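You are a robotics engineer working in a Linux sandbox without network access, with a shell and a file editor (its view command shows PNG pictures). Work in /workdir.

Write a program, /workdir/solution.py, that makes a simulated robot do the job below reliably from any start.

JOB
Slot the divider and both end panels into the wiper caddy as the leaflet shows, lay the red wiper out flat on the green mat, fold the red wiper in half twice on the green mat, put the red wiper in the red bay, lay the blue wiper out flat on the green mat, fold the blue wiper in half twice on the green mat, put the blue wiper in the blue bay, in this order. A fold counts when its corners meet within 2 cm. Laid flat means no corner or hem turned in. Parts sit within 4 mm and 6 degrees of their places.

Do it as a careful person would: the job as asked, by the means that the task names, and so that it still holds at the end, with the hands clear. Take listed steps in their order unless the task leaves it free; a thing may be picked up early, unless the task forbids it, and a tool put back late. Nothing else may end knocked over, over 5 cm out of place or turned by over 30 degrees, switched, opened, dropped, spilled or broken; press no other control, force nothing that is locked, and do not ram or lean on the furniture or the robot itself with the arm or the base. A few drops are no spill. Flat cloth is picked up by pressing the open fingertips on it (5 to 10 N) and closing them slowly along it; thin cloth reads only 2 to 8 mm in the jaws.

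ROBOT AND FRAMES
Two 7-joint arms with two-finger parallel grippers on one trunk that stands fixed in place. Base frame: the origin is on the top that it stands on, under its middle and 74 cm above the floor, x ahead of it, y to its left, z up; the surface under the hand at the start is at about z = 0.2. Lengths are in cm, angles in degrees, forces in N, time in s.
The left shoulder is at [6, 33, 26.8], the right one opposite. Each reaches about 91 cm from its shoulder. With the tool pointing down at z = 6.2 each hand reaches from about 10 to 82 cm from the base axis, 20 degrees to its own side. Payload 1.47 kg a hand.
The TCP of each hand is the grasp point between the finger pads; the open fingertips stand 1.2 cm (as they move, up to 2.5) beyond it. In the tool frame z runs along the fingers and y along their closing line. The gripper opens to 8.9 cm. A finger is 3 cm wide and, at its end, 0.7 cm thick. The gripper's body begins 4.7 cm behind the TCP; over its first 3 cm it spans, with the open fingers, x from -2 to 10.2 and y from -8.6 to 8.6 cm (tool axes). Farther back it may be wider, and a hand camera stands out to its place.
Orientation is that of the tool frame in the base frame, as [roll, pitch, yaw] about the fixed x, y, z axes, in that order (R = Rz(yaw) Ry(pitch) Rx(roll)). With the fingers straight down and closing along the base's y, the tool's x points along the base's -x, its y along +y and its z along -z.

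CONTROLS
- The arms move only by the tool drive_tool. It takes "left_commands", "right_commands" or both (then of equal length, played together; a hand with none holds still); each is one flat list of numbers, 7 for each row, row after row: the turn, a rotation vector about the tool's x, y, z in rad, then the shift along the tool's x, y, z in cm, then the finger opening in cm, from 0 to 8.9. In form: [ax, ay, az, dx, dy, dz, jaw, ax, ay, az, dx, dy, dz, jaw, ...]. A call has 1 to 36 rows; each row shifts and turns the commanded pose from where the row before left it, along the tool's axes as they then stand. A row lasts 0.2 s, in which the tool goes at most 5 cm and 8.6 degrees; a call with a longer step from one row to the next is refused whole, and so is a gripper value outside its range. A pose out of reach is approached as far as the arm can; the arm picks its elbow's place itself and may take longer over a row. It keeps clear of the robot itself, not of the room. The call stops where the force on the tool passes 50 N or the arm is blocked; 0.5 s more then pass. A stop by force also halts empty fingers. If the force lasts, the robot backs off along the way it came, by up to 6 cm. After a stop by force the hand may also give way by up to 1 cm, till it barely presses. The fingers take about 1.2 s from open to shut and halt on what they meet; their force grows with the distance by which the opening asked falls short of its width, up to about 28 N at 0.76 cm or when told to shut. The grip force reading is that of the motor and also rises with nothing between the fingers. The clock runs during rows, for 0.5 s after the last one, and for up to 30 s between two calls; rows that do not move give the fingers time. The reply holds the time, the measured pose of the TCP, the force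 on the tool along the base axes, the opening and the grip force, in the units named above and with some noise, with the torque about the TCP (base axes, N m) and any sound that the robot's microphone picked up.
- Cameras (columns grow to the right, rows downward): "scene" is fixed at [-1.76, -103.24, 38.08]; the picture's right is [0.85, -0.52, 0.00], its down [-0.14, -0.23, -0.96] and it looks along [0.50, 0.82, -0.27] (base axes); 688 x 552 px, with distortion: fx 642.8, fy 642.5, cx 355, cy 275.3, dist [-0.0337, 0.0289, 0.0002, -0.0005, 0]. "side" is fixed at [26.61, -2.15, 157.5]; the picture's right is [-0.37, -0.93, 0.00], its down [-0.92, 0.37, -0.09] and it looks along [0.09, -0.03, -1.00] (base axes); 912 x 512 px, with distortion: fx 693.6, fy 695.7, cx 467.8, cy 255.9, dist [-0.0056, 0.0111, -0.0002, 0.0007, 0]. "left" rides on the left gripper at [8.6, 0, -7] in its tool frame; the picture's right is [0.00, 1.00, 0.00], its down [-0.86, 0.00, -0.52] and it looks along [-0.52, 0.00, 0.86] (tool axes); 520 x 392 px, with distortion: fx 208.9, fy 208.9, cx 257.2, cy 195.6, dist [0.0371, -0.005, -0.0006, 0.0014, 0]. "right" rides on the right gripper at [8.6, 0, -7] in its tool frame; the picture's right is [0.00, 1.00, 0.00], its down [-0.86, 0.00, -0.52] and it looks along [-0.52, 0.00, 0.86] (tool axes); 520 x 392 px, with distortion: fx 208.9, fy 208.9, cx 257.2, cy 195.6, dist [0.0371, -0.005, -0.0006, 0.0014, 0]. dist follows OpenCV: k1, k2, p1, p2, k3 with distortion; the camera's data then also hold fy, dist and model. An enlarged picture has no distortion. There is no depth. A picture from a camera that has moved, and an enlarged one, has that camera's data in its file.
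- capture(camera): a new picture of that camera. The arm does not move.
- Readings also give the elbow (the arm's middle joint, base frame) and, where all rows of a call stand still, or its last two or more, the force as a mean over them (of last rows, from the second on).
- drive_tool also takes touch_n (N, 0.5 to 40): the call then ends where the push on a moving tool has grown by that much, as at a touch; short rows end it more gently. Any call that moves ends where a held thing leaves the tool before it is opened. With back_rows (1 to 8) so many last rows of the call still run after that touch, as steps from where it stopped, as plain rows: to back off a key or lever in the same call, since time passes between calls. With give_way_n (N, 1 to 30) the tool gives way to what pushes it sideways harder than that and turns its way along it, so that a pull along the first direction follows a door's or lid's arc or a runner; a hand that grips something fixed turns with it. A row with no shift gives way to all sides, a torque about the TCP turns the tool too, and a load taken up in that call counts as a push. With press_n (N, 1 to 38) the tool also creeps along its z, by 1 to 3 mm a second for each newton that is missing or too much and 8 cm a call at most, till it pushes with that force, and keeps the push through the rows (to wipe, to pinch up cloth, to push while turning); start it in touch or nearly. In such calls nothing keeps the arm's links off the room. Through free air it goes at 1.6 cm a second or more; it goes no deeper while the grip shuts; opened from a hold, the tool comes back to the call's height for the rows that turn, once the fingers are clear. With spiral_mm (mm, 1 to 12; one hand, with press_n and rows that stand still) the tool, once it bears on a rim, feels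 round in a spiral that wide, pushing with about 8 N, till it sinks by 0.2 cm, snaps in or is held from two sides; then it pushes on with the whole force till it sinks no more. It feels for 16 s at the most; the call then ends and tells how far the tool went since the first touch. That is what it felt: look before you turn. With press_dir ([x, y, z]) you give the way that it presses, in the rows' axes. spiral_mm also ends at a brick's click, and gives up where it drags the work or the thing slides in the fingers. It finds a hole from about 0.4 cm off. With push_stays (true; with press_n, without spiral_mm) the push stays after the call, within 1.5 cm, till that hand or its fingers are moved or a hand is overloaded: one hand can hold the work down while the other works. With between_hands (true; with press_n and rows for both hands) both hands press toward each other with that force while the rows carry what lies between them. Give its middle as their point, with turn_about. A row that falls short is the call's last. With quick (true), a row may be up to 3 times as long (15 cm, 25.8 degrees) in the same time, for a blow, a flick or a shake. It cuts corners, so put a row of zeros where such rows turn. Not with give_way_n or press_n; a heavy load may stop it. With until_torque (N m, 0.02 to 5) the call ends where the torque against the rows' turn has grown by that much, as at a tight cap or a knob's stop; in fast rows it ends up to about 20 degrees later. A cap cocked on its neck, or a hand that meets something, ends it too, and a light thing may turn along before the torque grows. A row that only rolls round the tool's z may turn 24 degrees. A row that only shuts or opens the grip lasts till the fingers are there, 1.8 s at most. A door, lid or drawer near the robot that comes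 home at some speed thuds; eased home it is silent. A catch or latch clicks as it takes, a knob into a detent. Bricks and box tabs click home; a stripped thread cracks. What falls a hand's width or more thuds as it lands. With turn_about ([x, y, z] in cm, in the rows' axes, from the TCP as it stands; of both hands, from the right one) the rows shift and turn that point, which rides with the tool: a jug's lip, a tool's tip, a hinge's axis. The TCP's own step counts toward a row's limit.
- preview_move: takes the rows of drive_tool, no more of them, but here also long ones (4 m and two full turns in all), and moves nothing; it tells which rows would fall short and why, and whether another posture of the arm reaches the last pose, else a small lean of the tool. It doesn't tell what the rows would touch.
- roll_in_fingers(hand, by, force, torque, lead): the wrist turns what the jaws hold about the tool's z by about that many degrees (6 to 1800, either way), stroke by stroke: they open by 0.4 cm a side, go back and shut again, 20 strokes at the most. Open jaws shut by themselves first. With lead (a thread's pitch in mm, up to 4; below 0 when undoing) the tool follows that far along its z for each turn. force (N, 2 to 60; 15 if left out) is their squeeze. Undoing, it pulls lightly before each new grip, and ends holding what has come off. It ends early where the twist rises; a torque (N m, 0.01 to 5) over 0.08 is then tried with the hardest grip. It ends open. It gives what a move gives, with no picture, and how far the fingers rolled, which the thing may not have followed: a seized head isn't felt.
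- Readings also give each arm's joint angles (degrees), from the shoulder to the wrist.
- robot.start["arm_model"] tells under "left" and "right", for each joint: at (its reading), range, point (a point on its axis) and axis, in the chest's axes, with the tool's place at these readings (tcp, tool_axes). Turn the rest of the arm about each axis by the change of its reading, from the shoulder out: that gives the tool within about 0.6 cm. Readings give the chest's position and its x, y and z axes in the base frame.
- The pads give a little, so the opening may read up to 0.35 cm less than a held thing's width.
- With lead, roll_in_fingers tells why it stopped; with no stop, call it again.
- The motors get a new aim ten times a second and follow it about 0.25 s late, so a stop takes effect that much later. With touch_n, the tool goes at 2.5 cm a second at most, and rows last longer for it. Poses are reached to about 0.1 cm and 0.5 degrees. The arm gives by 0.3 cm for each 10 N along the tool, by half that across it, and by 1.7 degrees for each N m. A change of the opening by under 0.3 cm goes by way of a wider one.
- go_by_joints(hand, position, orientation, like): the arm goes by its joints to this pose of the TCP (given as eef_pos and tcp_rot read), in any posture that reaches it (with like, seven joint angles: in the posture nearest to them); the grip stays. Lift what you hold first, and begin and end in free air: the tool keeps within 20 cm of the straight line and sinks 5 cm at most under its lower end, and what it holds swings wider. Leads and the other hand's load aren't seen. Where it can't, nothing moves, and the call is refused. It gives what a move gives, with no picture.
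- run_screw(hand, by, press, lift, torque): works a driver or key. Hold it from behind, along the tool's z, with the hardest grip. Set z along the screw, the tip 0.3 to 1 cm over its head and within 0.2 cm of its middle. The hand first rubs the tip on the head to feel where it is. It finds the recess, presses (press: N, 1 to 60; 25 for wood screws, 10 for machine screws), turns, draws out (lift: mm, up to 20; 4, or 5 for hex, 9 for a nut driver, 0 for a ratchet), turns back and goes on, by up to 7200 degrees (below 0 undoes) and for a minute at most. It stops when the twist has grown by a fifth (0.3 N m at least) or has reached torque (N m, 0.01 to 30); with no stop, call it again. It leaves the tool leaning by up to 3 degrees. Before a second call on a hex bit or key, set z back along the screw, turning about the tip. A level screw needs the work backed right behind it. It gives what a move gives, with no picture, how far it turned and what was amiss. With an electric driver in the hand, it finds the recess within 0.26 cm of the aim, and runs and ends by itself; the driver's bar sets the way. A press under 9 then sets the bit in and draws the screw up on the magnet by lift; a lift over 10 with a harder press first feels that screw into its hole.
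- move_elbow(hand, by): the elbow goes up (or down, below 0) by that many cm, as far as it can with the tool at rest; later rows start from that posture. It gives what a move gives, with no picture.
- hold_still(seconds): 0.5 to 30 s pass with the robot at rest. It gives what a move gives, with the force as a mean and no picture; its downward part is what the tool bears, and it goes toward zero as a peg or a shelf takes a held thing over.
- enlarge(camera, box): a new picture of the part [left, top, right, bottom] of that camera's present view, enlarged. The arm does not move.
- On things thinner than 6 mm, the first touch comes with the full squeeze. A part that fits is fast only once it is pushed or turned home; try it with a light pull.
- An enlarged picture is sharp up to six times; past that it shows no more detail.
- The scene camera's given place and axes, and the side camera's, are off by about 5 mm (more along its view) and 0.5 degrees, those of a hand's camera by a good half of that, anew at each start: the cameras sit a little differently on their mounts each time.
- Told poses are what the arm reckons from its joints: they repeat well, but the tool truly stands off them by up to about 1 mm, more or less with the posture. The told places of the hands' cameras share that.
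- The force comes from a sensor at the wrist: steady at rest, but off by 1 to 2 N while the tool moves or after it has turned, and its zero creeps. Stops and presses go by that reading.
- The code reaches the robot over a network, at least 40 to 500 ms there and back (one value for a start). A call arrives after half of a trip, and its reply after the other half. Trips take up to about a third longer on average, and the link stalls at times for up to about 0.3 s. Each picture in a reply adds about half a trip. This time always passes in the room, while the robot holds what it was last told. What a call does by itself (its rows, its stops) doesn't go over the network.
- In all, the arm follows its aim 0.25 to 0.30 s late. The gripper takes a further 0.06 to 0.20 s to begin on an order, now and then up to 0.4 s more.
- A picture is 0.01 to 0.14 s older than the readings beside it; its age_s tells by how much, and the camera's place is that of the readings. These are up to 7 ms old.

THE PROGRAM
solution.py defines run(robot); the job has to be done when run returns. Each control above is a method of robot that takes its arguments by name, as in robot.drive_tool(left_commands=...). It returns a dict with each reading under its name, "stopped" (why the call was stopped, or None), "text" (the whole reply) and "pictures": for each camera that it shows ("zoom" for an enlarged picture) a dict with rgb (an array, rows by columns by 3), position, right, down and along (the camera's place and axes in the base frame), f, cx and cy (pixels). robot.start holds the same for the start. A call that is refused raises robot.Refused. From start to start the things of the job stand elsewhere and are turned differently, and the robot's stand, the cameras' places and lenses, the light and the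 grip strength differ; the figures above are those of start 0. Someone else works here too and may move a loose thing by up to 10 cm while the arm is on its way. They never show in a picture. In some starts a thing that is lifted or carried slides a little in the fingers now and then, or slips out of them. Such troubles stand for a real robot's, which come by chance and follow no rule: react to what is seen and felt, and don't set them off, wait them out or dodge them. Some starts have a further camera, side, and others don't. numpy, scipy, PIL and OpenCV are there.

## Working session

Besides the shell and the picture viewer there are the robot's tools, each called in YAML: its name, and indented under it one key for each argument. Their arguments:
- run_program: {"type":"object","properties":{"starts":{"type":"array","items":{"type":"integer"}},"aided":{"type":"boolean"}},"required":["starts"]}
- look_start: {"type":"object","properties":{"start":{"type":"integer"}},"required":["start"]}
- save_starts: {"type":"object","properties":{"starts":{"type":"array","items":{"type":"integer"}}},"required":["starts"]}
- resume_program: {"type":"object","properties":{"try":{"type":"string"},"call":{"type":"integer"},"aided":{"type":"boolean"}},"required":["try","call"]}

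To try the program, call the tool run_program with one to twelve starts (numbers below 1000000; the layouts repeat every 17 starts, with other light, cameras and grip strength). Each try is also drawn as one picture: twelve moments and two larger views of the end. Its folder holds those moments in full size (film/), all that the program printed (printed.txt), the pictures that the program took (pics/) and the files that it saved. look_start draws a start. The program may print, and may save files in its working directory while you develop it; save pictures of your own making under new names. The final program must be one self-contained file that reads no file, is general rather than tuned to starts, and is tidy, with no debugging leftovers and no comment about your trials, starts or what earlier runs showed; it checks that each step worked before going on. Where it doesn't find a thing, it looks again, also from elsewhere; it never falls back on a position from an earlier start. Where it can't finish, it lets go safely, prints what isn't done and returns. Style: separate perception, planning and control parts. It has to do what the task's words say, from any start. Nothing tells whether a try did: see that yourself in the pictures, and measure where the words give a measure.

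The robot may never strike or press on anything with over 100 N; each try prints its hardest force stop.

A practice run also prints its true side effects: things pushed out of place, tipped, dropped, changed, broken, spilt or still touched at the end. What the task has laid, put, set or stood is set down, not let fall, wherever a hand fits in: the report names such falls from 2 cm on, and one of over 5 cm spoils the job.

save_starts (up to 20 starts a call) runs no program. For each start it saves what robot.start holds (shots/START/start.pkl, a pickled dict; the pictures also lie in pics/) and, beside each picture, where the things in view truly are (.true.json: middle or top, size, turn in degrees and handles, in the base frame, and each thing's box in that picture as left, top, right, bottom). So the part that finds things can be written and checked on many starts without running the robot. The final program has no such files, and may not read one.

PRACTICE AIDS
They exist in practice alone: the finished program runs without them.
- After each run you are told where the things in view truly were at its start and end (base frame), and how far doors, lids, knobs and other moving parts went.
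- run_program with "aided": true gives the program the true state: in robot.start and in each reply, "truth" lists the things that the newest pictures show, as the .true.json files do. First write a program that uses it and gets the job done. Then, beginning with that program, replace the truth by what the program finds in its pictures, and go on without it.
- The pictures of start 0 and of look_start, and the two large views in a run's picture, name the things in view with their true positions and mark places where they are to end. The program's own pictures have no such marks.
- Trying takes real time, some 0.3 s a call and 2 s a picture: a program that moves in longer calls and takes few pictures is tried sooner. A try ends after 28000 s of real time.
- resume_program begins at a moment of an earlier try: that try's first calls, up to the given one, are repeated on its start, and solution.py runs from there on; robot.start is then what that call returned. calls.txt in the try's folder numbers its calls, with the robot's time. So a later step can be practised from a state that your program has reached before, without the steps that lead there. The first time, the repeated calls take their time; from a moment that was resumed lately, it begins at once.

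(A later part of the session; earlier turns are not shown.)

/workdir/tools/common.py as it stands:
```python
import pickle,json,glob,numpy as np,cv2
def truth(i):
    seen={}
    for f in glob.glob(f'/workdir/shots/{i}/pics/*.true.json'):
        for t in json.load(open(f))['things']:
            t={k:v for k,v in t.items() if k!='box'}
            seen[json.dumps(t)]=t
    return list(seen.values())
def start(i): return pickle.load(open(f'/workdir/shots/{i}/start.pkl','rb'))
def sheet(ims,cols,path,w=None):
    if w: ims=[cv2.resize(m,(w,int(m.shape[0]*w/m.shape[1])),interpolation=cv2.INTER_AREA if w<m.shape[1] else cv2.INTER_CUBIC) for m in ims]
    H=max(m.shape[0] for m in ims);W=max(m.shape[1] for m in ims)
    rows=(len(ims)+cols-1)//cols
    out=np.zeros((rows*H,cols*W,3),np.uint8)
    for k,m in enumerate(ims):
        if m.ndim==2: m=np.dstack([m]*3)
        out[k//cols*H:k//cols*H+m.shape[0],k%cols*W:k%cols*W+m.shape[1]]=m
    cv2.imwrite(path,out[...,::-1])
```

```bash
cd /workdir; sed -n 325,433p src/e_plan.py; cat src/d_cloth.py
```

```text
    spread: float = 0.0

    def offset(self, hand):
        y = self.frame.into(self.pinches[hand].place)[1]
        return y + np.sign(y) * self.spread

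    def turn(self, frame):
        return wrap(frame.angle - self.frame.angle)

    def pose(self, hand, frame, x, z, lean=0.0, raised=1.0, jaw=0.0):
        pinch, y = self.pinches[hand], self.offset(hand)
        yaw = self.yaws[hand] + self.turn(frame) + raised * pinch.skew
        tilt = leaning(along(yaw), np.sign(y * along(yaw) @ frame.axes[1]) * pinch.splay) + leaning(frame.axes[0], lean)
        return fingertips_at(hand, frame.out([x, y]), z, yaw, jaw, tilt)

    def paths(self, frame, way):
        """The hands' paths that take the held edge through (x, z) or (x, z, lean) in a frame."""
        return {hand: [self.pose(hand, frame, *stage) for stage in way] for hand in HANDS}

    def grips(self):
        return {hand: self.pose(hand, self.frame, 0.0, TIP_ON_CLOTH, raised=0.0, jaw=pinch.width) for hand, pinch in self.pinches.items()}

    def fits(self, table):
        """Whether the hands have room at the grips, and reach them with no more lean than is meant."""
        grips = self.grips()
        return (all(abs(norm(p[4:6]) - abs(self.pinches[hand].splay)) < 0.6 and table.suits(hand, [p]) for hand, p in grips.items())
                and clearance(grips) > ARMS_APART)

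    def lifting(self, frame, x, lean=0.0):
        """From the pinch to hanging free over a place."""
        between = Frame((self.frame.origin + frame.origin) / 2, self.frame.angle + self.turn(frame) / 2)
        stages = (self.frame, 0.0, 7.0, 0.0, 0.0), (between, 0.0, 18.0, 0.0, 0.5), (frame, 0.0, 30.0), (frame, x, 30.0, lean)
        return {hand: [self.pose(hand, *stage) for stage in stages] for hand in HANDS}

    def outward(self, frame):
        return {hand: along(heading(pinch.outward) + self.turn(frame)) for hand, pinch in self.pinches.items()}

    def gap(self):
        return abs(self.offset("left") - self.offset("right"))


def holds(frame, pinches):
    """The holds with these pinches, those with the cameras outboard first."""
    options = []
    for hand, pinch in pinches.items():
        outboard = frame.angle - 90 * np.sign(frame.into(pinch.place)[1])
        yaws = [wound(hand, frame.origin, heading(pinch.outward) + flip) for flip in (90, -90)]
        options.append(sorted(yaws, key=lambda yaw: max(100, abs(wrap(yaw + pinch.skew - outboard))) + twist(hand, pose(frame.origin, 0, yaw, 0)) / 9))
    return [Hold(frame, pinches, dict(zip(pinches, yaws))) for yaws in itertools.product(*options)]


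def stroking_ways(table, strokes, at):
    """Each hand's poses at the start and the end of one or two strokes (start, shift), easiest first."""
    def choices(hand, start, shift):
        for turn in range(0, 360, 45):
            yaw = wound(hand, start, table.mat.frame.angle + turn)
            path = [fingertips_at(hand, xy, TIP_ON_CLOTH, yaw, STROKE_JAW) for xy in (start, start + shift)]
            if table.suits(hand, path) and all(strain(hand, p) == 0 and norm(p[4:6]) < 16 for p in path):
                cost = abs(yaw - at[hand][3]) / 60 + max(0, twist(hand, path[0]) - 110) / 15 + sum(norm(p[4:6]) for p in path) / 5
                yield cost + norm(start - SHOULDER[hand]) / 10, hand, path

    options = []
    for hands in itertools.permutations(HANDS, len(strokes)):
        for chosen in itertools.product(*(choices(hand, *stroke) for hand, stroke in zip(hands, strokes))):
            paths = {hand: path for _, hand, path in chosen}
            gap = min(clearance({hand: paths[hand][k] for hand in HANDS}) for k in (0, 1)) if len(paths) > 1 else 6.0
            if gap > 3.0:
                options.append((sum(cost for cost, _, _ in chosen) - min(gap, 6.0), paths))
    return [paths for _, paths in sorted(options, key=lambda option: option[0])[:4]]


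# ---------------------------------------------------------------- planning: laying a wiper flat

SPLAYS = ((0, 0), (12, 0), (0, 12), (12, 12), (21, 0), (0, 21), (21, -9), (-9, 21), (19, 19))


@dataclass
class Progress:
    """What has been tried on a wiper that is to lie flat."""
    trail: np.ndarray = None
    hung_from: str = None
    slides: int = 0
    hem_lays: int = 0
    setbacks: int = 0
    ironed: list = field(default_factory=list)

    def laid(self, trail, hung_from):
        self.trail, self.hung_from, self.slides, self.setbacks, self.ironed = trail, hung_from, 0, 0, []
        self.hem_lays = self.hem_lays + 1 if hung_from == "hem" else 0


def lies_flat(table, outline, sheet, slides):
    """Whether a wiper lies flat and on the mat; what slides do not take out any more is a mere ripple."""
    return (sheet.fault < (1.0 if slides < 2 else 1.35) and table.on_mat(outline) > (0.97 if slides < 3 else 0.93)
            and abs(sheet.frame.angle - table.mat.frame.angle) < 20)


def curled_corners(sheet, past):
    """The corners of a nearly flat wiper that are to be ironed; one that is still far off gets a second pass."""
    return [k for k, curl in enumerate(sheet.curls)
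            if sheet.open and sheet.cover > 0.96 and curl > (0.55, 0.9, np.inf)[past.ironed.count(k)]]


def ironing_ways(table, corner, outward, at):
    """One hand and its two poses: the inner finger rests on the cloth while the outer one slides off its corner."""
    options = []
    for hand, flip, slant in itertools.product(HANDS, (90, -90), (0, 20, -20, 38, -38)):
        u, yaw = along(heading(outward) + slant), wound(hand, corner, heading(outward) + slant + flip)
        path = [fingertips_at(hand, corner - outward - back * u, TIP_ON_CLOTH, yaw, jaw) for back, jaw in ((5.2, STROKE_JAW), (2.4, 6.0))]


# ---------------------------------------------------------------- perception: wipers

STEP = 0.25
CLOTH_TOP = 0.45


def patch(middle, u, along_span, across_span, step=0.15):
    """A grid of points round a place, with its rows along a direction."""
    a, b = np.meshgrid(np.arange(*along_span, step), np.arange(*across_span, step), indexing="ij")
    return middle + a[..., None] * u + b[..., None] * across(u)


class Surface:
    """The shading of a wiper in a picture. It shows rucks, and where one layer ends on another."""

    def __init__(self, view, border):
        scale = view.focal[0] / view.eye[2]
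        mask = cv2.fillPoly(np.zeros(view.rgb.shape[:2], np.uint8), [np.int32(border)], 1)
        self.view, self.shade = view, np.log(view.rgb.sum(-1) + 30)
        self.depth = np.float32(ndimage.distance_transform_edt(mask) / scale)
        self.edges = ndimage.gaussian_gradient_magnitude(self.shade, max(1.0, 0.12 * scale)) * scale
        self.grain = float(np.percentile(self.edges[mask > 0], 25))

    def at(self, image, xy):
        return self.view.sample(image, self.view.project(lift(xy, CLOTH_TOP)))

    def clutter(self, xy):
        """How strong the edges among these points are, above the grain: near 0 on one smooth layer."""
        edges = self.at(self.edges, xy)[self.at(self.depth, xy) > 0.45]
        return max(0.0, float(np.percentile(edges, 96)) - 3 * self.grain) if edges.size > 5 else 1.0


@dataclass
class Corner:
    """A tip of an outline. Its arms point away from it, forward and backward along the outline."""
    index: int
    point: np.ndarray
    forward: np.ndarray
    backward: np.ndarray
    roughness: float
    clutter: float

    @property
    def angle(self):
        return float((heading(self.backward) - heading(self.forward)) % 360)

    @property
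    def inward(self):
        return along(heading(self.forward) + self.angle / 2)

    @property
    def doubt(self):
        """Near 0 for a square, crisp and smooth tip such as a corner of the cloth itself."""
        return max((self.angle - 93) / 13, (80 - self.angle) / 60, 0.0) + min(self.roughness, 0.6) + min(self.clutter, 0.8)


class Outline:
    """A wiper's silhouette on the table, counter-clockwise in even steps."""

    def __init__(self, view, border):
        points = view.ground(border, CLOTH_TOP)
        if cv2.contourArea(np.float32(points), oriented=True) < 0:
            points = points[::-1]
        points = ndimage.gaussian_filter1d(points, 0.8, axis=0, mode="wrap")
        closed = np.concatenate([points, points[:1]])
        way = np.concatenate([[0], np.cumsum(norm(np.diff(closed, axis=0)))])
        stations = np.arange(0, way[-1], STEP)
        self.points = np.stack([np.interp(stations, way, closed[:, k]) for k in (0, 1)], -1)
        self.middle, self.cover = (points.min(0) + points.max(0)) / 2, area_of(points) / WIPER ** 2
        self.whole = bool(view.shows(lift(points, CLOTH_TOP), margin=3).all())
        self.surface = Surface(view, border)

    def stretch(self, start, end):
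        return self.points[np.arange(start, end + 1) % len(self.points)]

    def between(self, a, b):
        return self.stretch(a.index, a.index + (b.index - a.index) % len(self.points))

    def corner(self, index, arm=3.0):
        n, tip = int(arm / STEP), self.points[index]
        arms = self.stretch(index + 2, index + n), self.stretch(index - n, index - 2)
        lines = [fit_line(points) for points in arms]
        lines = [(p, d * np.sign((p - tip) @ d)) for p, d in lines]
        roughness = max(np.abs((points - p) @ across(d)).max() for points, (p, d) in zip(arms, lines))
        point = crossing(*lines) if abs(lines[0][1] @ across(lines[1][1])) > 0.2 else tip
        blunt = norm(point - tip)
        return Corner(index, point if blunt < 0.5 else tip, lines[0][1], lines[1][1],
                      roughness + max(0.0, min(blunt, 1.5) - 0.25),
                      self.surface.clutter(patch(tip, lines[0][1], (-2.2, 2.2), (-2.2, 2.2))))

    def corners(self, widest=140):
        """The convex tips."""
        turn = sum(wrap(heading(np.roll(self.points, -n, 0) - self.points)
                        - heading(self.points - np.roll(self.points, n, 0))) for n in (3, 7)) / 2
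        peaks = (turn == ndimage.maximum_filter1d(turn, 13, mode="wrap")) & (turn > 30)
        return [c for c in map(self.corner, np.flatnonzero(peaks)) if c.angle < widest]

    def farthest(self, direction):
        """The corner that stands out most in a direction."""
        return self.corner(int((self.points @ direction).argmax()))

    def box(self, angle):
        """The four corners of a roughly oblong outline, counter-clockwise from the near right one."""
        return [self.farthest(along(angle + turn)) for turn in (225, 315, 45, 135)]

    def turn(self):
        return float(wrap(cv2.minAreaRect(np.float32(self.points))[2], 90))


def find_wiper(view, colour, allowed):
    """The largest patch of the colour whose middle is at an allowed place, or None."""
    mask = cv2.morphologyEx(np.uint8(view.tint(colour) > TINT_LEAST[colour]), cv2.MORPH_CLOSE, np.ones((3, 3)))
    found = [(border, view.ground(border, CLOTH_TOP))
             for border in blobs(cv2.morphologyEx(mask, cv2.MORPH_OPEN, np.ones((2, 2))), 150)]
    found = [(area_of(points), border) for border, points in found if area_of(points) > 25 and allowed(np.median(points, 0))]
    return Outline(view, max(found, key=lambda item: item[0])[1]) if found else None


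@dataclass
class Sheet:
    """An outline read as a wiper lying open. Side k (right, far, left, near) follows corner k."""
    corners: list
    frame: Frame
    cover: float
    shortfall: float
    dents: np.ndarray
    rucks: np.ndarray
    square_corners: np.ndarray

    @property
    def points(self):
        return np.array([corner.point for corner in self.corners])

    @property
    def curls(self):
        """How far each corner is from where its sides lead."""
        return norm(self.square_corners - self.points)

    @property
    def fault(self):
        """How far a corner or a side is from where a flat square has it, at the worst."""
        return max(self.shortfall, float(self.dents.max()), 22 * (1 - self.cover))

    @property
    def open(self):
        """It lies spread, though a hem may be rolled or rucked."""
        return self.cover > 0.81 and self.dents.max() < 2.6 and self.shortfall < 3.2


def read_sheet(outline):
    corners = outline.box(outline.turn())
    points = np.array([c.point for c in corners])
    square = np.array([[-1, -1], [1, -1], [1, 1], [-1, 1]]) * WIPER / 2
    frame = Frame(points.mean(0), float(np.mean(wrap(heading(points - points.mean(0)) - heading(square)))))
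    dents, rucks, lines = [], [], []
    for a, b in zip(corners, corners[1:] + corners[:1]):
        u, side = unit(b.point - a.point), outline.between(a, b)
        lines.append(fit_line(side[len(side) // 5:len(side) - len(side) // 5]) if len(side) > 4 else (a.point, u))
        dents.append(np.abs((side - a.point) @ across(u)).max())
        rucks.append(outline.surface.clutter(patch((a.point + b.point) / 2, u, (-8.0, 8.0), (-1.0, 4.0))))
    return Sheet(corners, frame, outline.cover, float(norm(frame.out(square) - points).max()), np.array(dents), np.array(rucks),
                 np.array([crossing(lines[k - 1], lines[k]) for k in range(4)]))


def likely_corners(outline, trail, skip):
    """The tips, those first that are most likely corners of the cloth; what trailed in a lay is one."""
    def doubt(tip):
        offset = tip.point - outline.middle
        return tip.doubt - norm(offset) / 4 - (0 if trail is None else offset @ trail)

    tips = sorted(outline.corners(), key=doubt) or [outline.farthest(np.array([1.0, 0.0]))]
    skip %= len(tips)
    return tips[skip:] + tips[:skip]


def tip_pairs(outline, trail, hung_from):
    """Pairs of tips to hang the wiper from next, as (doubt, first, second, whether a hem joins them), best first.

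    The tip that trailed in the last lay is a corner of the cloth. A wiper that hung from one tip is furled,
    so it is next hung from its two ends; then a hem joins the trailing tip to either of these.
    """
    tips, found = outline.corners(), []
    if len(tips) < 2 or (trail is None and outline.cover < 0.42):
        return []
    trail = np.zeros(2) if trail is None else trail
    tail = max(tips, key=lambda tip: tip.point @ trail - tip.doubt / 2)
    furled = hung_from == "tip" and outline.cover < 0.5
    for a, b in itertools.permutations(tips, 2):
        length, edge = norm(b.point - a.point), outline.between(a, b)
        sure = length > 17 and max(a.doubt, b.doubt) < 0.4
        if 13 < length < WIPER + 2 and len(edge) * STEP < 1.5 * length and (sure or not furled):
            bulge = ((edge - a.point) @ -across(unit(b.point - a.point))).max()
            behind = sorted((tail.point - tip.point) @ trail for tip in (a, b))
            found.append((bulge / 1.5 + abs(WIPER - 0.5 - length) / 7 + (min(a.doubt, 3) + min(b.doubt, 3)) / 1.8
                          + max(0.0, behind[0] - 1.5) / 2 + behind[1] / 20, a, b, True))
    for side in (1, -1) if hung_from == "ends" else ():
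        end = max(tips, key=lambda tip: side * tip.point @ across(trail) - tip.doubt)
        if norm(end.point - tail.point) > 12 and (tail.point - end.point) @ trail > 4:
            found.append((0.6 + end.doubt / 2, *(tail, end)[::side], True))
    head = max(tips, key=lambda tip: norm(tip.point - tail.point) - tip.doubt / 2)
    if hung_from == "tip" and norm(head.point - tail.point) > 21:
        found.append((4.0, tail, head, False))
    return sorted((pair for pair in found if pair[0] < (4.5 if trail.any() else 2.5)), key=lambda pair: pair[0])


@dataclass
class Folded:
    """An outline read as a folded wiper. Its frame's x leads from the open side to the crease; the depths are
    its extents that way, and the widths its extents across that at the open side and at the crease."""
    frame: Frame
    depths: np.ndarray
    widths: np.ndarray

    def middle_line(self):
        return self.frame.out([[-self.depths[1] / 2, 0.0], [self.depths[1] / 2, 0.0]])

    def misfit(self, width):
        """How far apart the layers' corners may lie, judging by what the outline has over that of a true fold."""
        short = max(0.0, WIPER / 2 - 1.0 - self.depths.min(), width - 1.0 - self.widths[0])
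        return max(2 * (self.depths.max() - WIPER / 2 + 0.2), self.widths[0] - width, 2 * short)


def read_folded(outline, creaseward):
    def edges(axis, middle, half):
        band = local[np.abs(local[:, 1 - axis] - middle) < half, axis]
        if not (band < 0).any() or not (band > 0).any():
            raise Trouble("the wiper does not lie folded")
        return np.array([np.median(band[band < 0]), np.median(band[band > 0])])

    frame = Frame(outline.points.mean(0), heading(creaseward) + wrap(outline.turn() - heading(creaseward), 90))
    for _ in range(2):
        local = frame.into(outline.points)
        x, y = np.abs(local).max(0) - 2.6
        sides, ends = np.array([edges(0, at, 1.5) for at in (-y, 0.0, y)]), np.array([edges(1, at, 1.2) for at in (-x, x)])
        frame = Frame(frame.out([sides[1].mean(), ends[0].mean()]), frame.angle - heading(np.array([2 * y, (sides[2] - sides[0]).mean()])))
    return Folded(frame, np.ptp(sides, axis=1), np.ptp(ends, axis=1))


def is_label(outline, bay):
    """Whether an outline in a bay is that of the bay's own label."""
    return bool((np.abs(np.abs(bay.into(outline.points)).max(0) - LABEL_HALF) < 0.6).all())


def lies_folded(outline, bay, enough):
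    """Whether an outline lies within a bay and is a square of half a wiper's side."""
    sides = np.array(cv2.minAreaRect(np.float32(outline.points))[1])
    return bool(np.abs(bay.into(outline.points)).max() < 10.0 and (np.abs(sides - WIPER / 2 - 0.5) < enough + 1.0).all())
```

```bash
cd /workdir; cat src/z_dev.py; cat exp/g2.py exp/r13.py exp/n2.py 2>/dev/null || ls . exp; ls runs | tail -15
```

```text
# ---- development harness
import builtins, pickle, time, traceback
np.set_printoptions(precision=2, suppress=True, linewidth=200)
_log = open('log.txt', 'w'); DATA = []; STATE = {}; CALLS = []
def log(*a): builtins.print('%6.1f' % STATE['job'].rig.reply['t'] if 'job' in STATE else '', *a, file=_log, flush=True)
def r1(v): return np.round(np.asarray(v, float), 1).tolist()
def r2(v): return np.round(np.asarray(v, float), 2).tolist()
def true(name):
    T = STATE.get('truth') or []
    return [t for t in (T['things'] if isinstance(T, dict) else T) if t['name'] == name]
def tc(colour):
    t = true(colour + ' wiper')
    return np.array(t[0]['own_corners']) if t else None
def tcs(colour):
    t = true(colour + ' wiper')
    if not t: return 'unseen'
    C = np.array(t[0]['own_corners']); D = norm(C[:, None] - C)
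    return f"TRUE {r1(C)} open {t[0]['lies_open']} top {t[0]['top_z']} sides {r1([D[i, (i + 1) % 4] for i in range(4)])} max {D.max():.1f}"
class Spy:
    def __init__(s, robot): s.r = robot; s.start = robot.start; s.Refused = robot.Refused; s.n = 0
    def __getattr__(s, k):
        def f(**kw):
            try: r = getattr(s.r, k)(**kw)
            except s.Refused as e: log('      REFUSED', k, str(e)[:150]); raise
            if k in ('capture', 'enlarge'):
                STATE['truth'] = r.get('truth'); p = next(iter(r['pictures'].values())); s.n += 1
                rig = STATE['job'].rig
                DATA.append(dict(n=s.n, hand=kw['camera'], tag=STATE.get('tag'), t=rig.reply['t'], at={h: rig.at[h].copy() for h in HANDS}, err=rig.errors.get(kw['camera']), truth=r.get('truth'),
                                 pic={**p, 'rgb': cv2.imencode('.jpg', p['rgb'][..., ::-1], [1, 95, cv2.IMWRITE_JPEG_SAMPLING_FACTOR, cv2.IMWRITE_JPEG_SAMPLING_FACTOR_444])[1]}))
            elif k == 'preview_move':
                if 'fall short' in r['text']: log('      preview:', r['text'][:120].replace('\n', ' '))
            else:
                if k == 'go_by_joints': log('      joints', kw['hand'][0], r1(r[kw['hand'] + '_joint angles']), f"{r['t'] - STATE['job'].rig.reply['t']:.1f}s")
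                if k == 'drive_tool': CALLS.append((STATE.get('tag'), {a: b for a, b in kw.items() if 'commands' not in a}, {a: b for a, b in r.items() if a not in ('pictures', 'truth', 'text')}))
                x = [l for l in r['text'].split('\n') if not l.startswith(('t:', 'left_', 'right_', 'chest', 'left joints', 'right joints', 'truth', 'head pan', 'stops so far')) and 'changed by as much' not in l]
                if x: log('      !', ' | '.join(x)[:220])
            return r
        return f
def traced(cls, name, after=None):
    f = getattr(cls, name)
    def g(self, *a, **k):
        old = STATE.get('tag'); STATE['tag'] = name if cls is Job else old
        if cls is Job and not after: log('>', name, *[x for x in a if isinstance(x, (str, int, float))])
        try: r = f(self, *a, **k)
        except Trouble as e: log('  TROUBLE in', name, e); raise
        finally: STATE['tag'] = old
        if after: log(' ', name, after(self, a, r))
        return r
    setattr(cls, name, g)
def gaps(colour):
    C = tc(colour)
    if C is None: return 'GAPS ?'
    D = norm(C[:, None] - C); return f"GAPS {r1(sorted(D[np.triu_indices(4, 1)]))}"
def _see(self, a, o):
    s = read_sheet(o); past = STATE.get('past')
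    DATA[-1].update(outline=o.points, colour=a[0], trail=past and past.trail, stage=STATE.get('stage'), end=STATE.get('end'))
    return (f"#{DATA[-1]['n']} {DATA[-1]['hand'][0]} cover {s.cover:.3f} fault {s.fault:.1f} dent {r1(s.dents)} ruck {r2(s.rucks)} curl {r1(s.curls)} mat {self.table.on_mat(o):.2f}\n         {tcs(a[0])}")
def _ins(self, a, p):
    T = true('caddy ' + p.kind)
    if not T: return f'{p.score:.2f}'
    k = min(T, key=lambda t: norm(np.array(t['centre'][:2]) - p.frame.origin))
    return f"#{DATA[-1]['n']} {a[0]} {p.score:.2f} err {r2(Frame(np.array(k['centre'][:2]), k['yaw']).into(p.frame.origin))} {wrap(p.frame.angle - k['yaw'], 180):.1f} yaw {a[2]:.0f}"
traced(Job, 'survey', lambda s, a, r: f"{r2(s.table.caddy.origin)} {s.table.caddy.angle:.2f} {({h: r2(e) for h, e in s.rig.errors.items()})}")
traced(Job, 'look_over_mat', lambda s, a, r: f"{r1(s.table.mat.frame.origin)} {s.table.mat.frame.angle:.1f} room {s.table.spot()[1]:.1f} spot {r1(s.table.spot()[0].origin)} {[(p.kind, r2(p.score), r1(p.frame.origin)) for p in s.loose]}")
traced(Job, 'see_wiper', _see); traced(Job, 'inspect', _ins)
traced(Job, 'plan_transfer', lambda s, a, r: r and f"{r[0]} {r[1]} pick {r1(r[2][:4])} place {r1(r[3][-1][:4])}")
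_mp = measure_panel
def measure_panel(view, panel):
    r = STATE['mp'] = _mp(view, panel); return r
def _seated(s, a, r):
    g = seated(s.table, *a); m = STATE['mp']; T = true('caddy ' + a[0]); C = true('wiper caddy')
    k = min(T, key=lambda t: norm(np.array(t['centre'][:2]) - g.frame.origin)) if T else None
    return f"#{DATA[-1]['n']} {r} score {m.score:.2f} off {r2(m.frame.origin - g.frame.origin)} {m.frame.angle - g.frame.angle:.1f} caddy {r2(s.table.caddy.origin)} {s.table.caddy.angle:.1f} TRUE {C and (C[0]['centre'], C[0]['yaw'])} {k and (k['centre'], k['yaw'], k['tilt'])}"
traced(Job, 'is_seated', _seated)
traced(Rig, 'slot_panel', lambda s, a, r: f"{r} {r2(s.at[a[0]][2] - a[1][-1][2] - 1)}")
def _off(p):
    C = tc(STATE['colour']); return r1(norm(C[:, :2] - p).min()) if C is not None else '?'
traced(Job, 'stroke', lambda s, a, r: f"{r} {[(r1(p), r1(d)) for p, d in a[0]]}")
traced(Job, 'bay_content', lambda s, a, r: f"RESULT bay #{DATA[-1]['n']} {r and r1(cv2.minAreaRect(np.float32(r.points))[1])} {r and r1(np.abs(s.table.bay(a[0]).into(r.points)).max(0))} {gaps(a[0])} {tcs(a[0])}")
traced(Job, 'find_caddy_again', lambda s, a, r: f"{r2(s.table.caddy.origin)} {s.table.caddy.angle:.1f}")
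def before(cls, name, fn):
    f = getattr(cls, name)
    def g(self, *a, **k): fn(self, *a); return f(self, *a, **k)
    setattr(cls, name, g)
before(Job, 'lay_from_pair', lambda s, c, P, hem, past: log(f"  pair {'H' if hem else 'D'} at {r1([p.place for p in P])} off {[_off(p.place) for p in P]} w {[p.width for p in P]} lays {past.hem_lays}"))
before(Job, 'slide', lambda s, c, sheet, past: STATE.update(past=past))
before(Job, 'flatten', lambda s, c, *a: STATE.update(past=None, colour=c, stage=0, end=None))
before(Job, 'fold', lambda s, *a: STATE.update(stage=min(2, STATE['stage'] + 1)))
traced(Rig, 'put_back', lambda s, a, r: 'PUTBACK')
before(Job, 'stow', lambda s, *a: STATE.update(stage=3))
before(Job, 'hang', lambda s, hold, frame, most, *a: log('   hang turn', round(hold.turn(frame)), r1(a)))
_rf = read_folded
def read_folded(outline, creaseward):
    k = _rf(outline, creaseward); C = tc(STATE['colour']); st = STATE['stage']; DATA[-1].update(creaseward=creaseward)
    log(f"  folded{st} #{DATA[-1]['n']} misfit {k.misfit(WIPER / min(st, 2)):.1f} depths {r1(k.depths)} widths {r1(k.widths)} ang {k.frame.angle:.1f} true {C is not None and r1(np.c_[k.frame.into(C[:, :2]), C[:, 2]])} {gaps(STATE['colour'])}")
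    return k
_lo = Rig.lay_over
def lay_over(s, paths, ahead):
    hs = list(paths); log('  layover', STATE['stage'], 'ahead', r1(ahead), {h: (r1(p[0][:2]), round(winding(h, p[0])), r2(s.opening(h))) for h, p in paths.items()})
    if STATE['stage'] == 2:
        s.move({h: p[1] for h, p in paths.items()}, speed=1.5); s.shift(HANDS); old = STATE.get('tag'); STATE['tag'] = 'lifted'; s.view(hs[0], [150, 140, 370, 306]); STATE['tag'] = old
        C = tc(STATE['colour']); log('   lifted', f"#{DATA[-1]['n']}", [r2(s.opening(h)) for h in hs])
    _lo(s, paths, ahead)
Rig.lay_over = lay_over
before(Job, 'iron', lambda s, sheet, past: (STATE.update(past=past), curled_corners(sheet, past) and log('  IRON', curled_corners(sheet, past))))
traced(Rig, 'right_panel', lambda s, a, r: f"{r} {a[0]} {r1(a[1][0])} {[(t['centre'], t['yaw'], t['tilt']) for t in true('caddy end panel') + true('caddy divider')]}")
for _n in ('insert', 'clear_round', 'lay_from_tip', 'flatten', 'fold', 'stand_up', 'stow', 'unstow', 'let_go'): traced(Job, _n)
traced(Rig, 'empty_handed', lambda s, a, r: ' '.join(f"{h[0]} {'MISS' if h in r else 'ok'} {s.opening(h):.2f};" for h in a[0]))
traced(Rig, 'tauten', lambda s, a, r: f"{r:.1f} gap {norm(s.at['left'][:2] - s.at['right'][:2]):.1f}")
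def peek(label, at=None, half=14):
    job = STATE['job']; rig = job.rig; v = View(rig.robot.start['pictures']['scene']); old = STATE.get('tag'); STATE['tag'] = label
    at = np.mean([rig.at[h][:3] for h in HANDS], 0) - [0, 0, 3] if at is None else np.array(at, float)
    u, w = v.project(at); r = half * v.focal[0] / norm(at - v.eye); u = np.clip(u, r, 687 - r); w = np.clip(w, .8 * r, 551 - .8 * r)
    rig.robot.enlarge(camera='scene', box=[int(u - r), int(w - .8 * r), int(u + r), int(w + .8 * r)]); STATE['tag'] = old
    log('   peek', label, f"#{DATA[-1]['n']}", tcs(STATE['colour']))
def handpeek(label, h):
    old = STATE.get('tag'); STATE['tag'] = label; STATE['job'].rig.view(h, [150, 140, 370, 306]); STATE['tag'] = old
    log('   peek', label, f"#{DATA[-1]['n']}", tcs(STATE['colour']))
STARTS = {1257.18: 0, 1232.08: 1, 1211.96: 2, 1226.53: 3, 1345.01: 4, 1314.85: 5, 1108.65: 6, 1046.91: 7, 1377.31: 8, 929.67: 9, 1156.95: 10, 1314.57: 11, 1606.28: 12, 1325.99: 13, 1399.92: 14, 1312.35: 15, 1419.73: 16, 1679.01: 17, 1322.64: 18, 1720.66: 19, 1134.21: 20, 1384.76: 21, 1345.09: 22, 1609.22: 23, 1734.38: 24, 1341.41: 25, 1318.41: 26, 1402.23: 27, 1306.52: 28, 1126.08: 29, 1153.59: 30, 1371.22: 31, 1175.08: 32, 1373.84: 33}
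def start_number(job):
    P = job.rig.robot.start['pictures']; return STARTS.get(round(P['scene']['f'] + P['scene']['position'][0] * 7 + P['left']['f'] * 3, 2), 0)
T0 = time.time()
def late(limit): return time.time() - T0 > limit
_init = Job.__init__
def __init(self, robot): STATE['job'] = self; _init(self, robot)
Job.__init__ = __init
_run = run
def run(robot):
    t0 = time.time()
    try: _run(Spy(robot))
    except Exception: log(traceback.format_exc())
    log('end; real', round(time.time() - t0))
    pickle.dump(DATA, open('data.pkl', 'wb')); pickle.dump(CALLS, open('calls.pkl', 'wb'))
LIMIT = 3000
def _late(s, *a):
    if late(LIMIT) and STATE.get('stage') == 0: raise TimeoutError
before(Job, 'see_wiper', _late)
def _hung(s, paths):
    pass
_su = Rig.sweep_up
def sweep_up(s, paths):
    _su(s, paths); handpeek('swept', next(iter(paths)))
Rig.sweep_up = sweep_up
_run0 = run
def run(robot):
    robot.start.setdefault('pictures', {})
    if 'scene' not in robot.start['pictures']:
        for c in ('scene', 'left', 'right'): robot.start['pictures'][c] = robot.capture(camera=c)['pictures'][c]
    _run0(robot)
def _steps(job):
    job.table.caddy = Frame(np.array([41.63, -40.91]), 0.15); job.table.mat = Mat(Frame(np.array([21.5, 13.5]), 0.1), (np.array([31.2, -15.0]), np.array([0.0, 1.0])))
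    job.rig.errors.update(left=np.array([-0.01, -0.11, -0.76, -0.04, 0.1, 0.21]), right=np.array([0.29, -0.01, 0.1, -0.45, -0.12, -0.27]))
    job.table.sighted['red'] = job.table.spot()[0].origin; STATE.update(colour='red', stage=0)
    yield 'experiment', lambda: experiment(job)
Job.steps = _steps
def rel(label, frame):
    C = tc(STATE['colour']); log('RES', label, C is not None and r1(np.c_[frame.into(C[:, :2]), C[:, 2]]), gaps(STATE['colour']))
def trial(job, hand, ahead, y, lean, D, push, splay, width=4.0):
    rig = job.rig; o = job.see_wiper('red'); k = read_folded(o, ahead); L = k.frame.into(o.points)
    hem = k.frame.out([np.median(L[(np.abs(L[:, 1] - y) < 2.0) & (L[:, 0] < 0), 0]), y]); u = k.frame.axes[0]; yaw = wound(hand, hem, heading(u))
    def at(c, a):
        p = pose(hem + c * u, 0.45, yaw, width, leaning(-u, a)); p[:3] -= attitude(p).apply([1.3, 0, 2.35]); p[2] += 2.6 * max(0, -np.sin(np.radians(a))); return p
    a, b, c = at(-D, lean), at(push - D, lean), at(push - D, splay)
    rig.make_room(hand, [a]); rig.travel({hand: moved(a, dz=6.0)}); rig.move({hand: [moved(a, dz=1.5), a]}, speed=2.5, rows=2); rig.shift([hand], rows=3, press_n=4.0)
    dz = rig.at[hand][2] - a[2]; handpeek(f'down {lean} {D} {push} {splay}', hand)
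    if push: rig.move({hand: moved(b, dz=dz)}, rows=4, press_n=4.0); rig.move({hand: moved(c, dz=dz)}, turn=3.0, press_n=4.0)
    rig.shift([hand], rows=3, press_n=7.0); dz2 = rig.at[hand][2] - c[2]; handpeek('rocked', hand)
    rig.shut([hand]); o1 = rig.opening(hand); z = rig.at[hand][2]; rig.shift([hand], dz=1.5, speed=1.0); rig.shift([hand]); handpeek('lifted', hand)
    log('TRIAL', y, lean, D, push, splay, 'dz', r2(dz), r2(dz2), 'open', r2(o1), r2(rig.opening(hand)))
    rig.shift([hand], z=z - 1.1, speed=1.0); rig.shift([hand], rows=2, press_n=4.0); rig.shift([hand], jaw=width, rows=6, press_n=4.0); rig.shift([hand], dz=6.0)
def experiment(job):
    sheet = read_sheet(job.see_wiper('red'))
    ahead = job.fold('red', (f for f in first_folds(job.table, sheet) if abs(f.result.axes[0][1]) > 0.9))
    hand = 'right' if ahead[1] > 0 else 'left'
    for t in ((-9.5, 10, 0.9, 0.9, 24), (9.5, 30, 0.2, 0.0, 30), (-3.2, -6, 0.7, 0.9, 24), (3.2, 15, 0.7, 0.6, 28)):
        trial(job, hand, ahead, *t)
038_start13
039_start13
040_start13
041_start0
041_start1
041_start10
041_start12
041_start2
041_start3
041_start4
041_start5
041_start6
041_start7
041_start8
041_start9
```

```bash
cd /workdir; for s in 0 1 2 3 4 5 7 9 12; do echo "== $s"; grep -E "folded[123]|PUTBACK|layover|lifted|swept|bay_content|> stow|> fold" runs/041_start$s/log.txt | head -1 >/dev/null; awk '/> fold red/{f=1} /> flatten/{f=0} f' runs/041_start$s/log.txt | grep -E "folded|empty_h|PUTB|swept|RESULT" | sed -E 's/ true \[\[.*\]\] / /; s/TRUE.*//; s/depths//; s/widths//' | cut -c1-150 | head -14; done
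```

```text
== 0
 463.1   empty_handed r ok 0.27; l ok 0.24;
 483.6   folded1 #32 misfit 0.4  [13.8, 13.8, 13.8]  [27.8, 27.6] ang -92.6 GAPS [0.8, 1.6, 26.9, 27.0, 27.6, 27.6]
 520.6   empty_handed l ok 0.19; r ok 0.19;
 527.1   put_back PUTBACK
 537.3   folded2 #34 misfit 13.1  [12.4, 13.4, 13.9]  [26.9, 24.8] ang -95.2 GAPS [1.4, 1.8, 24.6, 25.8, 26.0, 27.1]
 564.0   empty_handed l ok 0.41; r ok 0.19;
 586.2   folded2 #37 misfit 2.5  [14.8, 14.5, 13.9]  [14.6, 13.6] ang 176.4 GAPS [0.2, 1.9, 2.0, 2.1, 2.7, 2.8]
== 1
 705.9   empty_handed r ok 0.25; l ok 0.25;
 732.4   folded1 #46 misfit 4.2  [15.0, 13.7, 13.8]  [24.4, 27.8] ang -152.8 GAPS [1.8, 3.0, 25.9, 26.5, 27.3, 27.7]
 927.5   empty_handed r ok 0.25; l ok 0.25;
 954.1   folded1 #64 misfit 0.6  [13.8, 13.8, 13.6]  [28.0, 27.9] ang 31.1 GAPS [0.4, 1.4, 26.4, 26.8, 27.3, 27.6]
 984.2   empty_handed r ok 0.31; l ok 0.25;
 991.4   put_back PUTBACK
1000.8   folded2 #66 misfit 12.3  [13.7, 13.5, 13.6]  [26.0, 24.9] ang 30.9 GAPS [0.9, 1.0, 24.2, 24.6, 25.1, 25.5]
1035.8   empty_handed r ok 0.59; l ok 0.31;
1060.0   folded2 #69 misfit 0.9  [14.0, 14.0, 13.5]  [14.3, 13.5] ang -57.1 GAPS [0.9, 1.2, 1.4, 2.2, 2.5, 3.1]
1073.4   folded3 #72 misfit 1.1  [14.1, 14.1, 13.3]  [14.3, 13.4] ang -56.3 GAPS [0.9, 1.2, 1.4, 2.2, 2.5, 3.1]
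1087.6   empty_handed r ok 0.43;
1087.6    peek swept #73 
1109.9   bay_content RESULT bay #74 [14.5, 14.2] [7.5, 7.5] GAPS [1.4, 1.6, 2.0, 4.0, 4.4, 5.7] 
== 2
1183.2   empty_handed r ok 0.24; l MISS 0.00;
== 3
 511.1   empty_handed r ok 0.23; l ok 0.27;
 533.0   folded1 #33 misfit 0.9  [14.0, 13.8, 13.9]  [27.8, 27.8] ang -91.2 GAPS [0.3, 0.5, 27.1, 27.2, 27.6, 27.7]
 568.9   empty_handed l MISS 0.00; r ok 0.20;
 577.4   put_back PUTBACK
 585.4   folded2 #35 misfit 13.1  [13.0, 13.5, 13.7]  [26.9, 25.0] ang -93.5 GAPS [0.9, 1.1, 25.3, 26.1, 26.4, 27.2]
 617.3   empty_handed l ok 0.31; r ok 0.20;
 623.9   put_back PUTBACK
 631.1   folded2 #37 misfit 11.3  [14.0, 13.5, 13.7]  [25.1, 18.5] ang -93.4 GAPS [1.0, 1.7, 22.5, 23.4, 24.0, 25.0]
 848.5   empty_handed l ok 0.27; r ok 0.27;
 869.4   folded1 #51 misfit 0.6  [13.9, 13.8, 13.5]  [28.0, 27.8] ang 91.1 GAPS [0.6, 1.3, 27.1, 27.2, 27.7, 27.8]
 907.0   empty_handed r ok 0.27; l ok 0.70;
 913.7   put_back PUTBACK
 921.0   folded2 #53 misfit 13.5  [13.8, 13.6, 13.6]  [27.2, 25.8] ang 90.0 GAPS [1.5, 1.6, 24.6, 26.0, 26.0, 27.4]
 942.9   empty_handed r ok 0.31; l ok 0.55;
== 4
 547.1   empty_handed l ok 0.26; r ok 0.26;
 567.4   folded1 #33 misfit 0.8  [13.9, 13.7, 13.8]  [27.5, 26.9] ang 92.3 GAPS [0.3, 0.8, 26.4, 26.5, 27.1, 27.2]
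 604.1   empty_handed r ok 0.19; l ok 0.19;
 611.1   put_back PUTBACK
 620.6   folded2 #35 misfit 13.2  [13.7, 13.4, 13.7]  [26.9, 25.4] ang 92.7 GAPS [1.4, 2.6, 23.2, 24.4, 25.8, 26.9]
 648.0   empty_handed r ok 0.38; l ok 0.48;
 671.1   folded2 #38 misfit 4.9  [10.3, 15.0, 11.3]  [13.8, 12.7] ang -162.2 GAPS [0.3, 1.1, 2.5, 2.6, 3.0, 3.1]
 992.9   empty_handed r ok 0.29; l ok 0.26;
1016.2   folded1 #59 misfit 1.1  [13.7, 13.8, 14.1]  [27.7, 27.6] ang -92.4 GAPS [0.4, 1.8, 26.3, 26.4, 27.3, 27.5]
1055.2   empty_handed l MISS 0.00; r ok 0.26;
1225.1   empty_handed r ok 0.29; l ok 0.29;
1247.3   folded1 #69 misfit 3.2  [12.2, 14.0, 15.1]  [25.5, 27.8] ang -93.7 GAPS [1.6, 3.7, 26.3, 26.8, 27.8, 28.2]
== 5
 949.3   empty_handed r ok 0.29; l ok 0.23;
 972.2   folded1 #52 misfit 0.7  [13.8, 13.4, 13.9]  [28.0, 27.6] ang -90.7 GAPS [0.6, 1.9, 26.2, 26.8, 27.0, 27.6]
1010.4   empty_handed l MISS 0.00; r ok 0.72;
1017.7   put_back PUTBACK
1026.3   folded2 #54 misfit 12.4  [13.8, 13.5, 12.4]  [26.2, 25.5] ang -87.9 GAPS [1.1, 1.7, 25.8, 26.3, 26.8, 27.3]
1059.7   empty_handed l MISS 0.00; r ok 0.20;
1066.7   put_back PUTBACK
1074.5   folded2 #56 misfit 11.7  [13.8, 13.3, 13.9]  [25.5, 24.8] ang -89.9 GAPS [1.2, 1.2, 24.2, 24.2, 25.3, 25.3]
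1107.6   empty_handed l ok 0.33; r ok 0.20;
1136.7   folded2 #59 misfit 1.6  [13.7, 14.3, 13.4]  [14.2, 13.4] ang -177.8 GAPS [1.1, 1.5, 1.7, 5.3, 6.0, 6.3]
1155.8   folded3 #62 misfit 1.4  [13.5, 14.3, 13.3]  [14.2, 13.4] ang -178.1 GAPS [1.1, 1.5, 1.7, 5.3, 6.0, 6.3]
1172.4   empty_handed r ok 0.36;
1172.4    peek swept #63 
1196.2   bay_content RESULT bay #64 [15.1, 16.0] [9.0, 9.4] GAPS [1.7, 2.3, 2.9, 3.3, 4.0, 5.0] 
== 7
 998.0   empty_handed l ok 0.28; r ok 0.24;
1019.0   folded1 #45 misfit 0.6  [13.7, 13.6, 13.9]  [27.9, 27.4] ang 92.1 GAPS [1.2, 1.9, 25.6, 26.4, 26.8, 27.5]
1064.8   empty_handed r MISS 0.00; l ok 0.36;
1196.3   empty_handed l ok 0.28; r ok 0.28;
1217.4   folded1 #53 misfit 0.8  [13.8, 14.0, 13.9]  [27.7, 27.4] ang 92.2 GAPS [0.8, 1.1, 26.9, 27.3, 27.4, 27.8]
1252.2   empty_handed r MISS 0.00; l ok 0.20;
1259.1   put_back PUTBACK
1266.8   folded2 #55 misfit 3.9  [12.2, 13.8, 12.6]  [17.6, 24.2] ang 89.0 GAPS [0.9, 0.9, 26.3, 26.4, 26.7, 26.8]
== 9
 565.9   empty_handed r ok 0.29; l ok 0.29;
 587.7   folded1 #33 misfit 0.6  [13.8, 13.8, 13.8]  [27.9, 27.8] ang 0.1 GAPS [0.5, 0.9, 27.1, 27.3, 27.3, 27.5]
 623.6   empty_handed l ok 0.19; r ok 0.45;
 631.8   put_back PUTBACK
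 643.6   folded2 #35 misfit 13.5  [13.6, 13.4, 13.6]  [27.3, 25.3] ang 0.2 GAPS [1.4, 1.5, 24.6, 25.9, 26.0, 27.3]
 795.1   empty_handed r ok 0.24; l ok 0.29;
 816.5   folded1 #45 misfit 0.6  [13.8, 13.8, 13.7]  [27.9, 27.6] ang -7.7 GAPS [0.2, 0.8, 27.4, 27.5, 27.6, 27.6]
 850.2   empty_handed l ok 0.19; r ok 0.64;
 862.2   put_back PUTBACK
 874.1   folded2 #47 misfit 13.6  [13.7, 13.3, 13.0]  [27.4, 25.0] ang -6.2 GAPS [1.2, 1.6, 24.9, 26.0, 26.4, 27.5]
 910.0   empty_handed l ok 0.24; r ok 0.32;
 919.0   put_back PUTBACK
 927.9   folded2 #49 misfit 12.0  [13.7, 13.4, 13.7]  [25.7, 24.9] ang -7.6 GAPS [0.6, 1.3, 24.0, 24.5, 25.2, 25.6]
 960.0   empty_handed l ok 0.35; r ok 0.24;
== 12
 463.9   empty_handed r ok 0.24; l ok 0.24;
 488.7   folded1 #30 misfit 0.8  [13.1, 13.9, 13.7]  [28.3, 27.9] ang -91.8 GAPS [0.7, 1.7, 26.4, 27.0, 27.6, 28.2]
 526.4   empty_handed l MISS 0.00; r ok 0.19;
 535.0   put_back PUTBACK
 545.7   folded2 #32 misfit 13.2  [12.0, 13.6, 12.7]  [27.0, 25.4] ang -91.5 GAPS [0.6, 3.4, 24.6, 24.6, 27.4, 27.5]
 585.8   empty_handed l ok 0.19; r ok 0.32;
 592.2   put_back PUTBACK
 599.1   folded2 #34 misfit 10.5  [11.4, 13.2, 8.8]  [24.3, 22.9] ang -89.3 GAPS [0.9, 5.0, 20.5, 21.1, 25.0, 25.6]
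 917.8   empty_handed r ok 0.29; l ok 0.24;
 938.5   folded1 #51 misfit 0.5  [13.4, 13.7, 13.8]  [27.6, 27.4] ang -87.5 GAPS [0.5, 1.6, 26.2, 26.3, 27.1, 27.2]
 981.9   empty_handed l MISS 0.00; r ok 0.24;
 989.8   put_back PUTBACK
1001.2   folded2 #53 misfit 9.7  [10.1, 13.2, 13.1]  [23.5, 23.6] ang -90.4 GAPS [0.7, 2.6, 23.8, 24.3, 26.0, 26.6]
```

```bash
cd /workdir; cat tools/dv.py; for s in 3 9; do grep -E "folded[23]|swept|RESULT|lifted" runs/041_start$s/log.txt | tail -5 | sed -E 's/depths.*true//' | cut -c1-330; done; python tools/dv.py 4 380 /workdir/runs/041_start1:72-74 /workdir/runs/041_start1:68-68 /workdir/runs/041_start5:62-64 /workdir/runs/041_start5:58-58
```

```text
import sys,glob,os; sys.path[:0]=['/workdir/tools','/tmp']
from common import *
import m
def load(d):
    D=pickle.load(open(d+'/data.pkl','rb'))
    for e in D: e['pic']['rgb']=cv2.imdecode(e['pic']['rgb'],1)[...,::-1].copy()
    return D
def view(e): return m.View(e['pic'],e['hand'] if e['hand'] in m.HANDS else None,e['err'])
def dirs(p): return [p] if p.startswith('/') else sorted(glob.glob(f'/workdir/runs/{p}*'),key=lambda d:(os.path.basename(d)[:3],int(d.split('start')[-1])))
def draw(e,label):
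    im=e['pic']['rgb'].copy(); v=view(e); T=e['truth'] or []; T=T['things'] if isinstance(T,dict) else T
    for t in T:
        if 'own_corners' in t and not os.environ.get('RAW'):
            for k,c in enumerate(t['own_corners']):
                p=tuple(int(a) for a in v.project(np.array(c))); cv2.circle(im,p,2,(255,255,0),-1); cv2.putText(im,str(k),(p[0]+4,p[1]),0,.45,(255,255,0),1)
    cv2.putText(im,f"{label}#{e['n']}{e['hand'][0]} {e['tag']}",(3,20),0,.7,(255,255,0),2); return im
if __name__=='__main__':
    # dv.py cols width run:selector ...   selector = tags or numbers, comma separated
    ims=[]
    for a in sys.argv[3:]:
        p,sel=a.split(':'); sel=sel.split(',')
        for d in dirs(p):
            if os.path.exists(d+'/data.pkl'): ims+=[draw(e,d.split('start')[-1][-6:]) for e in load(d) if str(e['n']) in sel or e['tag'] in sel or any('-' in s and int(s.split('-')[0])<=e['n']<=int(s.split('-')[1]) for s in sel)]
    print(len(ims)); sheet(ims,int(sys.argv[1]),'/workdir/v/a.png',int(sys.argv[2]))
1138.0    lifted #64 [0.43, 0.2]
1161.3   folded2 #66 misfit 1.6  [[-7.2, 7.2, 1.4], [-7.0, 6.3, 1.0], [-5.8, 7.1, 1.0], [-6.3, 6.8, 2.2]] GAPS [1.0, 1.3, 1.3, 1.4, 1.5, 1.5]
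1173.2   folded3 #69 misfit 1.5  [[-7.2, 7.2, 1.4], [-7.0, 6.3, 1.0], [-5.8, 7.1, 1.0], [-6.2, 6.8, 2.2]] GAPS [1.0, 1.3, 1.3, 1.4, 1.5, 1.5]
1183.9    peek swept #70 TRUE [[42.3, -6.0, 0.4], [42.1, -5.2, 0.3], [40.4, -6.3, 0.3], [41.6, -5.8, 1.1]] open 0.24 top 3.3 sides [0.8, 2.0, 1.5, 1.0] max 2.0
1206.8   bay_content RESULT bay #71 [20.8, 16.6] [9.4, 14.0] GAPS [1.2, 4.1, 13.8, 14.1, 14.9, 15.4] TRUE [[29.4, -22.2, 7.8], [26.3, -22.7, 5.2], [39.6, -29.0, 0.8], [38.7, -29.8, 1.0]] open 0.29 top 8.6 sides [4.1, 15.4, 1.2, 13.8] max 15.4
 962.2    lifted #50 [0.35, 0.24]
 985.6   folded2 #52 misfit 1.9  [[-7.5, 6.7, 0.3], [-7.9, 3.7, 0.3], [-5.7, 3.6, 0.3], [-6.8, 5.2, 1.0]] GAPS [1.8, 2.0, 2.1, 2.2, 3.0, 3.6]
 996.6   folded3 #55 misfit 1.8  [[-7.4, 6.7, 0.3], [-7.8, 3.7, 0.3], [-5.6, 3.6, 0.3], [-6.8, 5.2, 1.0]] GAPS [1.8, 2.0, 2.1, 2.2, 3.0, 3.6]
1015.3    peek swept #56 TRUE [[23.7, -13.3, 0.3], [26.4, -14.3, 0.3], [27.0, -12.1, 0.3], [25.2, -11.9, 0.8]] open 0.22 top 3.9 sides [2.9, 2.3, 1.9, 2.1] max 3.5
1042.3   bay_content RESULT bay #57 [15.9, 15.8] [8.7, 9.2] GAPS [2.2, 3.4, 12.5, 13.4, 13.5, 14.9] TRUE [[35.5, -58.6, 0.9], [34.1, -55.5, 0.7], [20.8, -56.8, 2.0], [22.0, -58.6, 1.8]] open 0.22 top 5.8 sides [3.4, 13.4, 2.2, 13.5] max 14.9
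8
```

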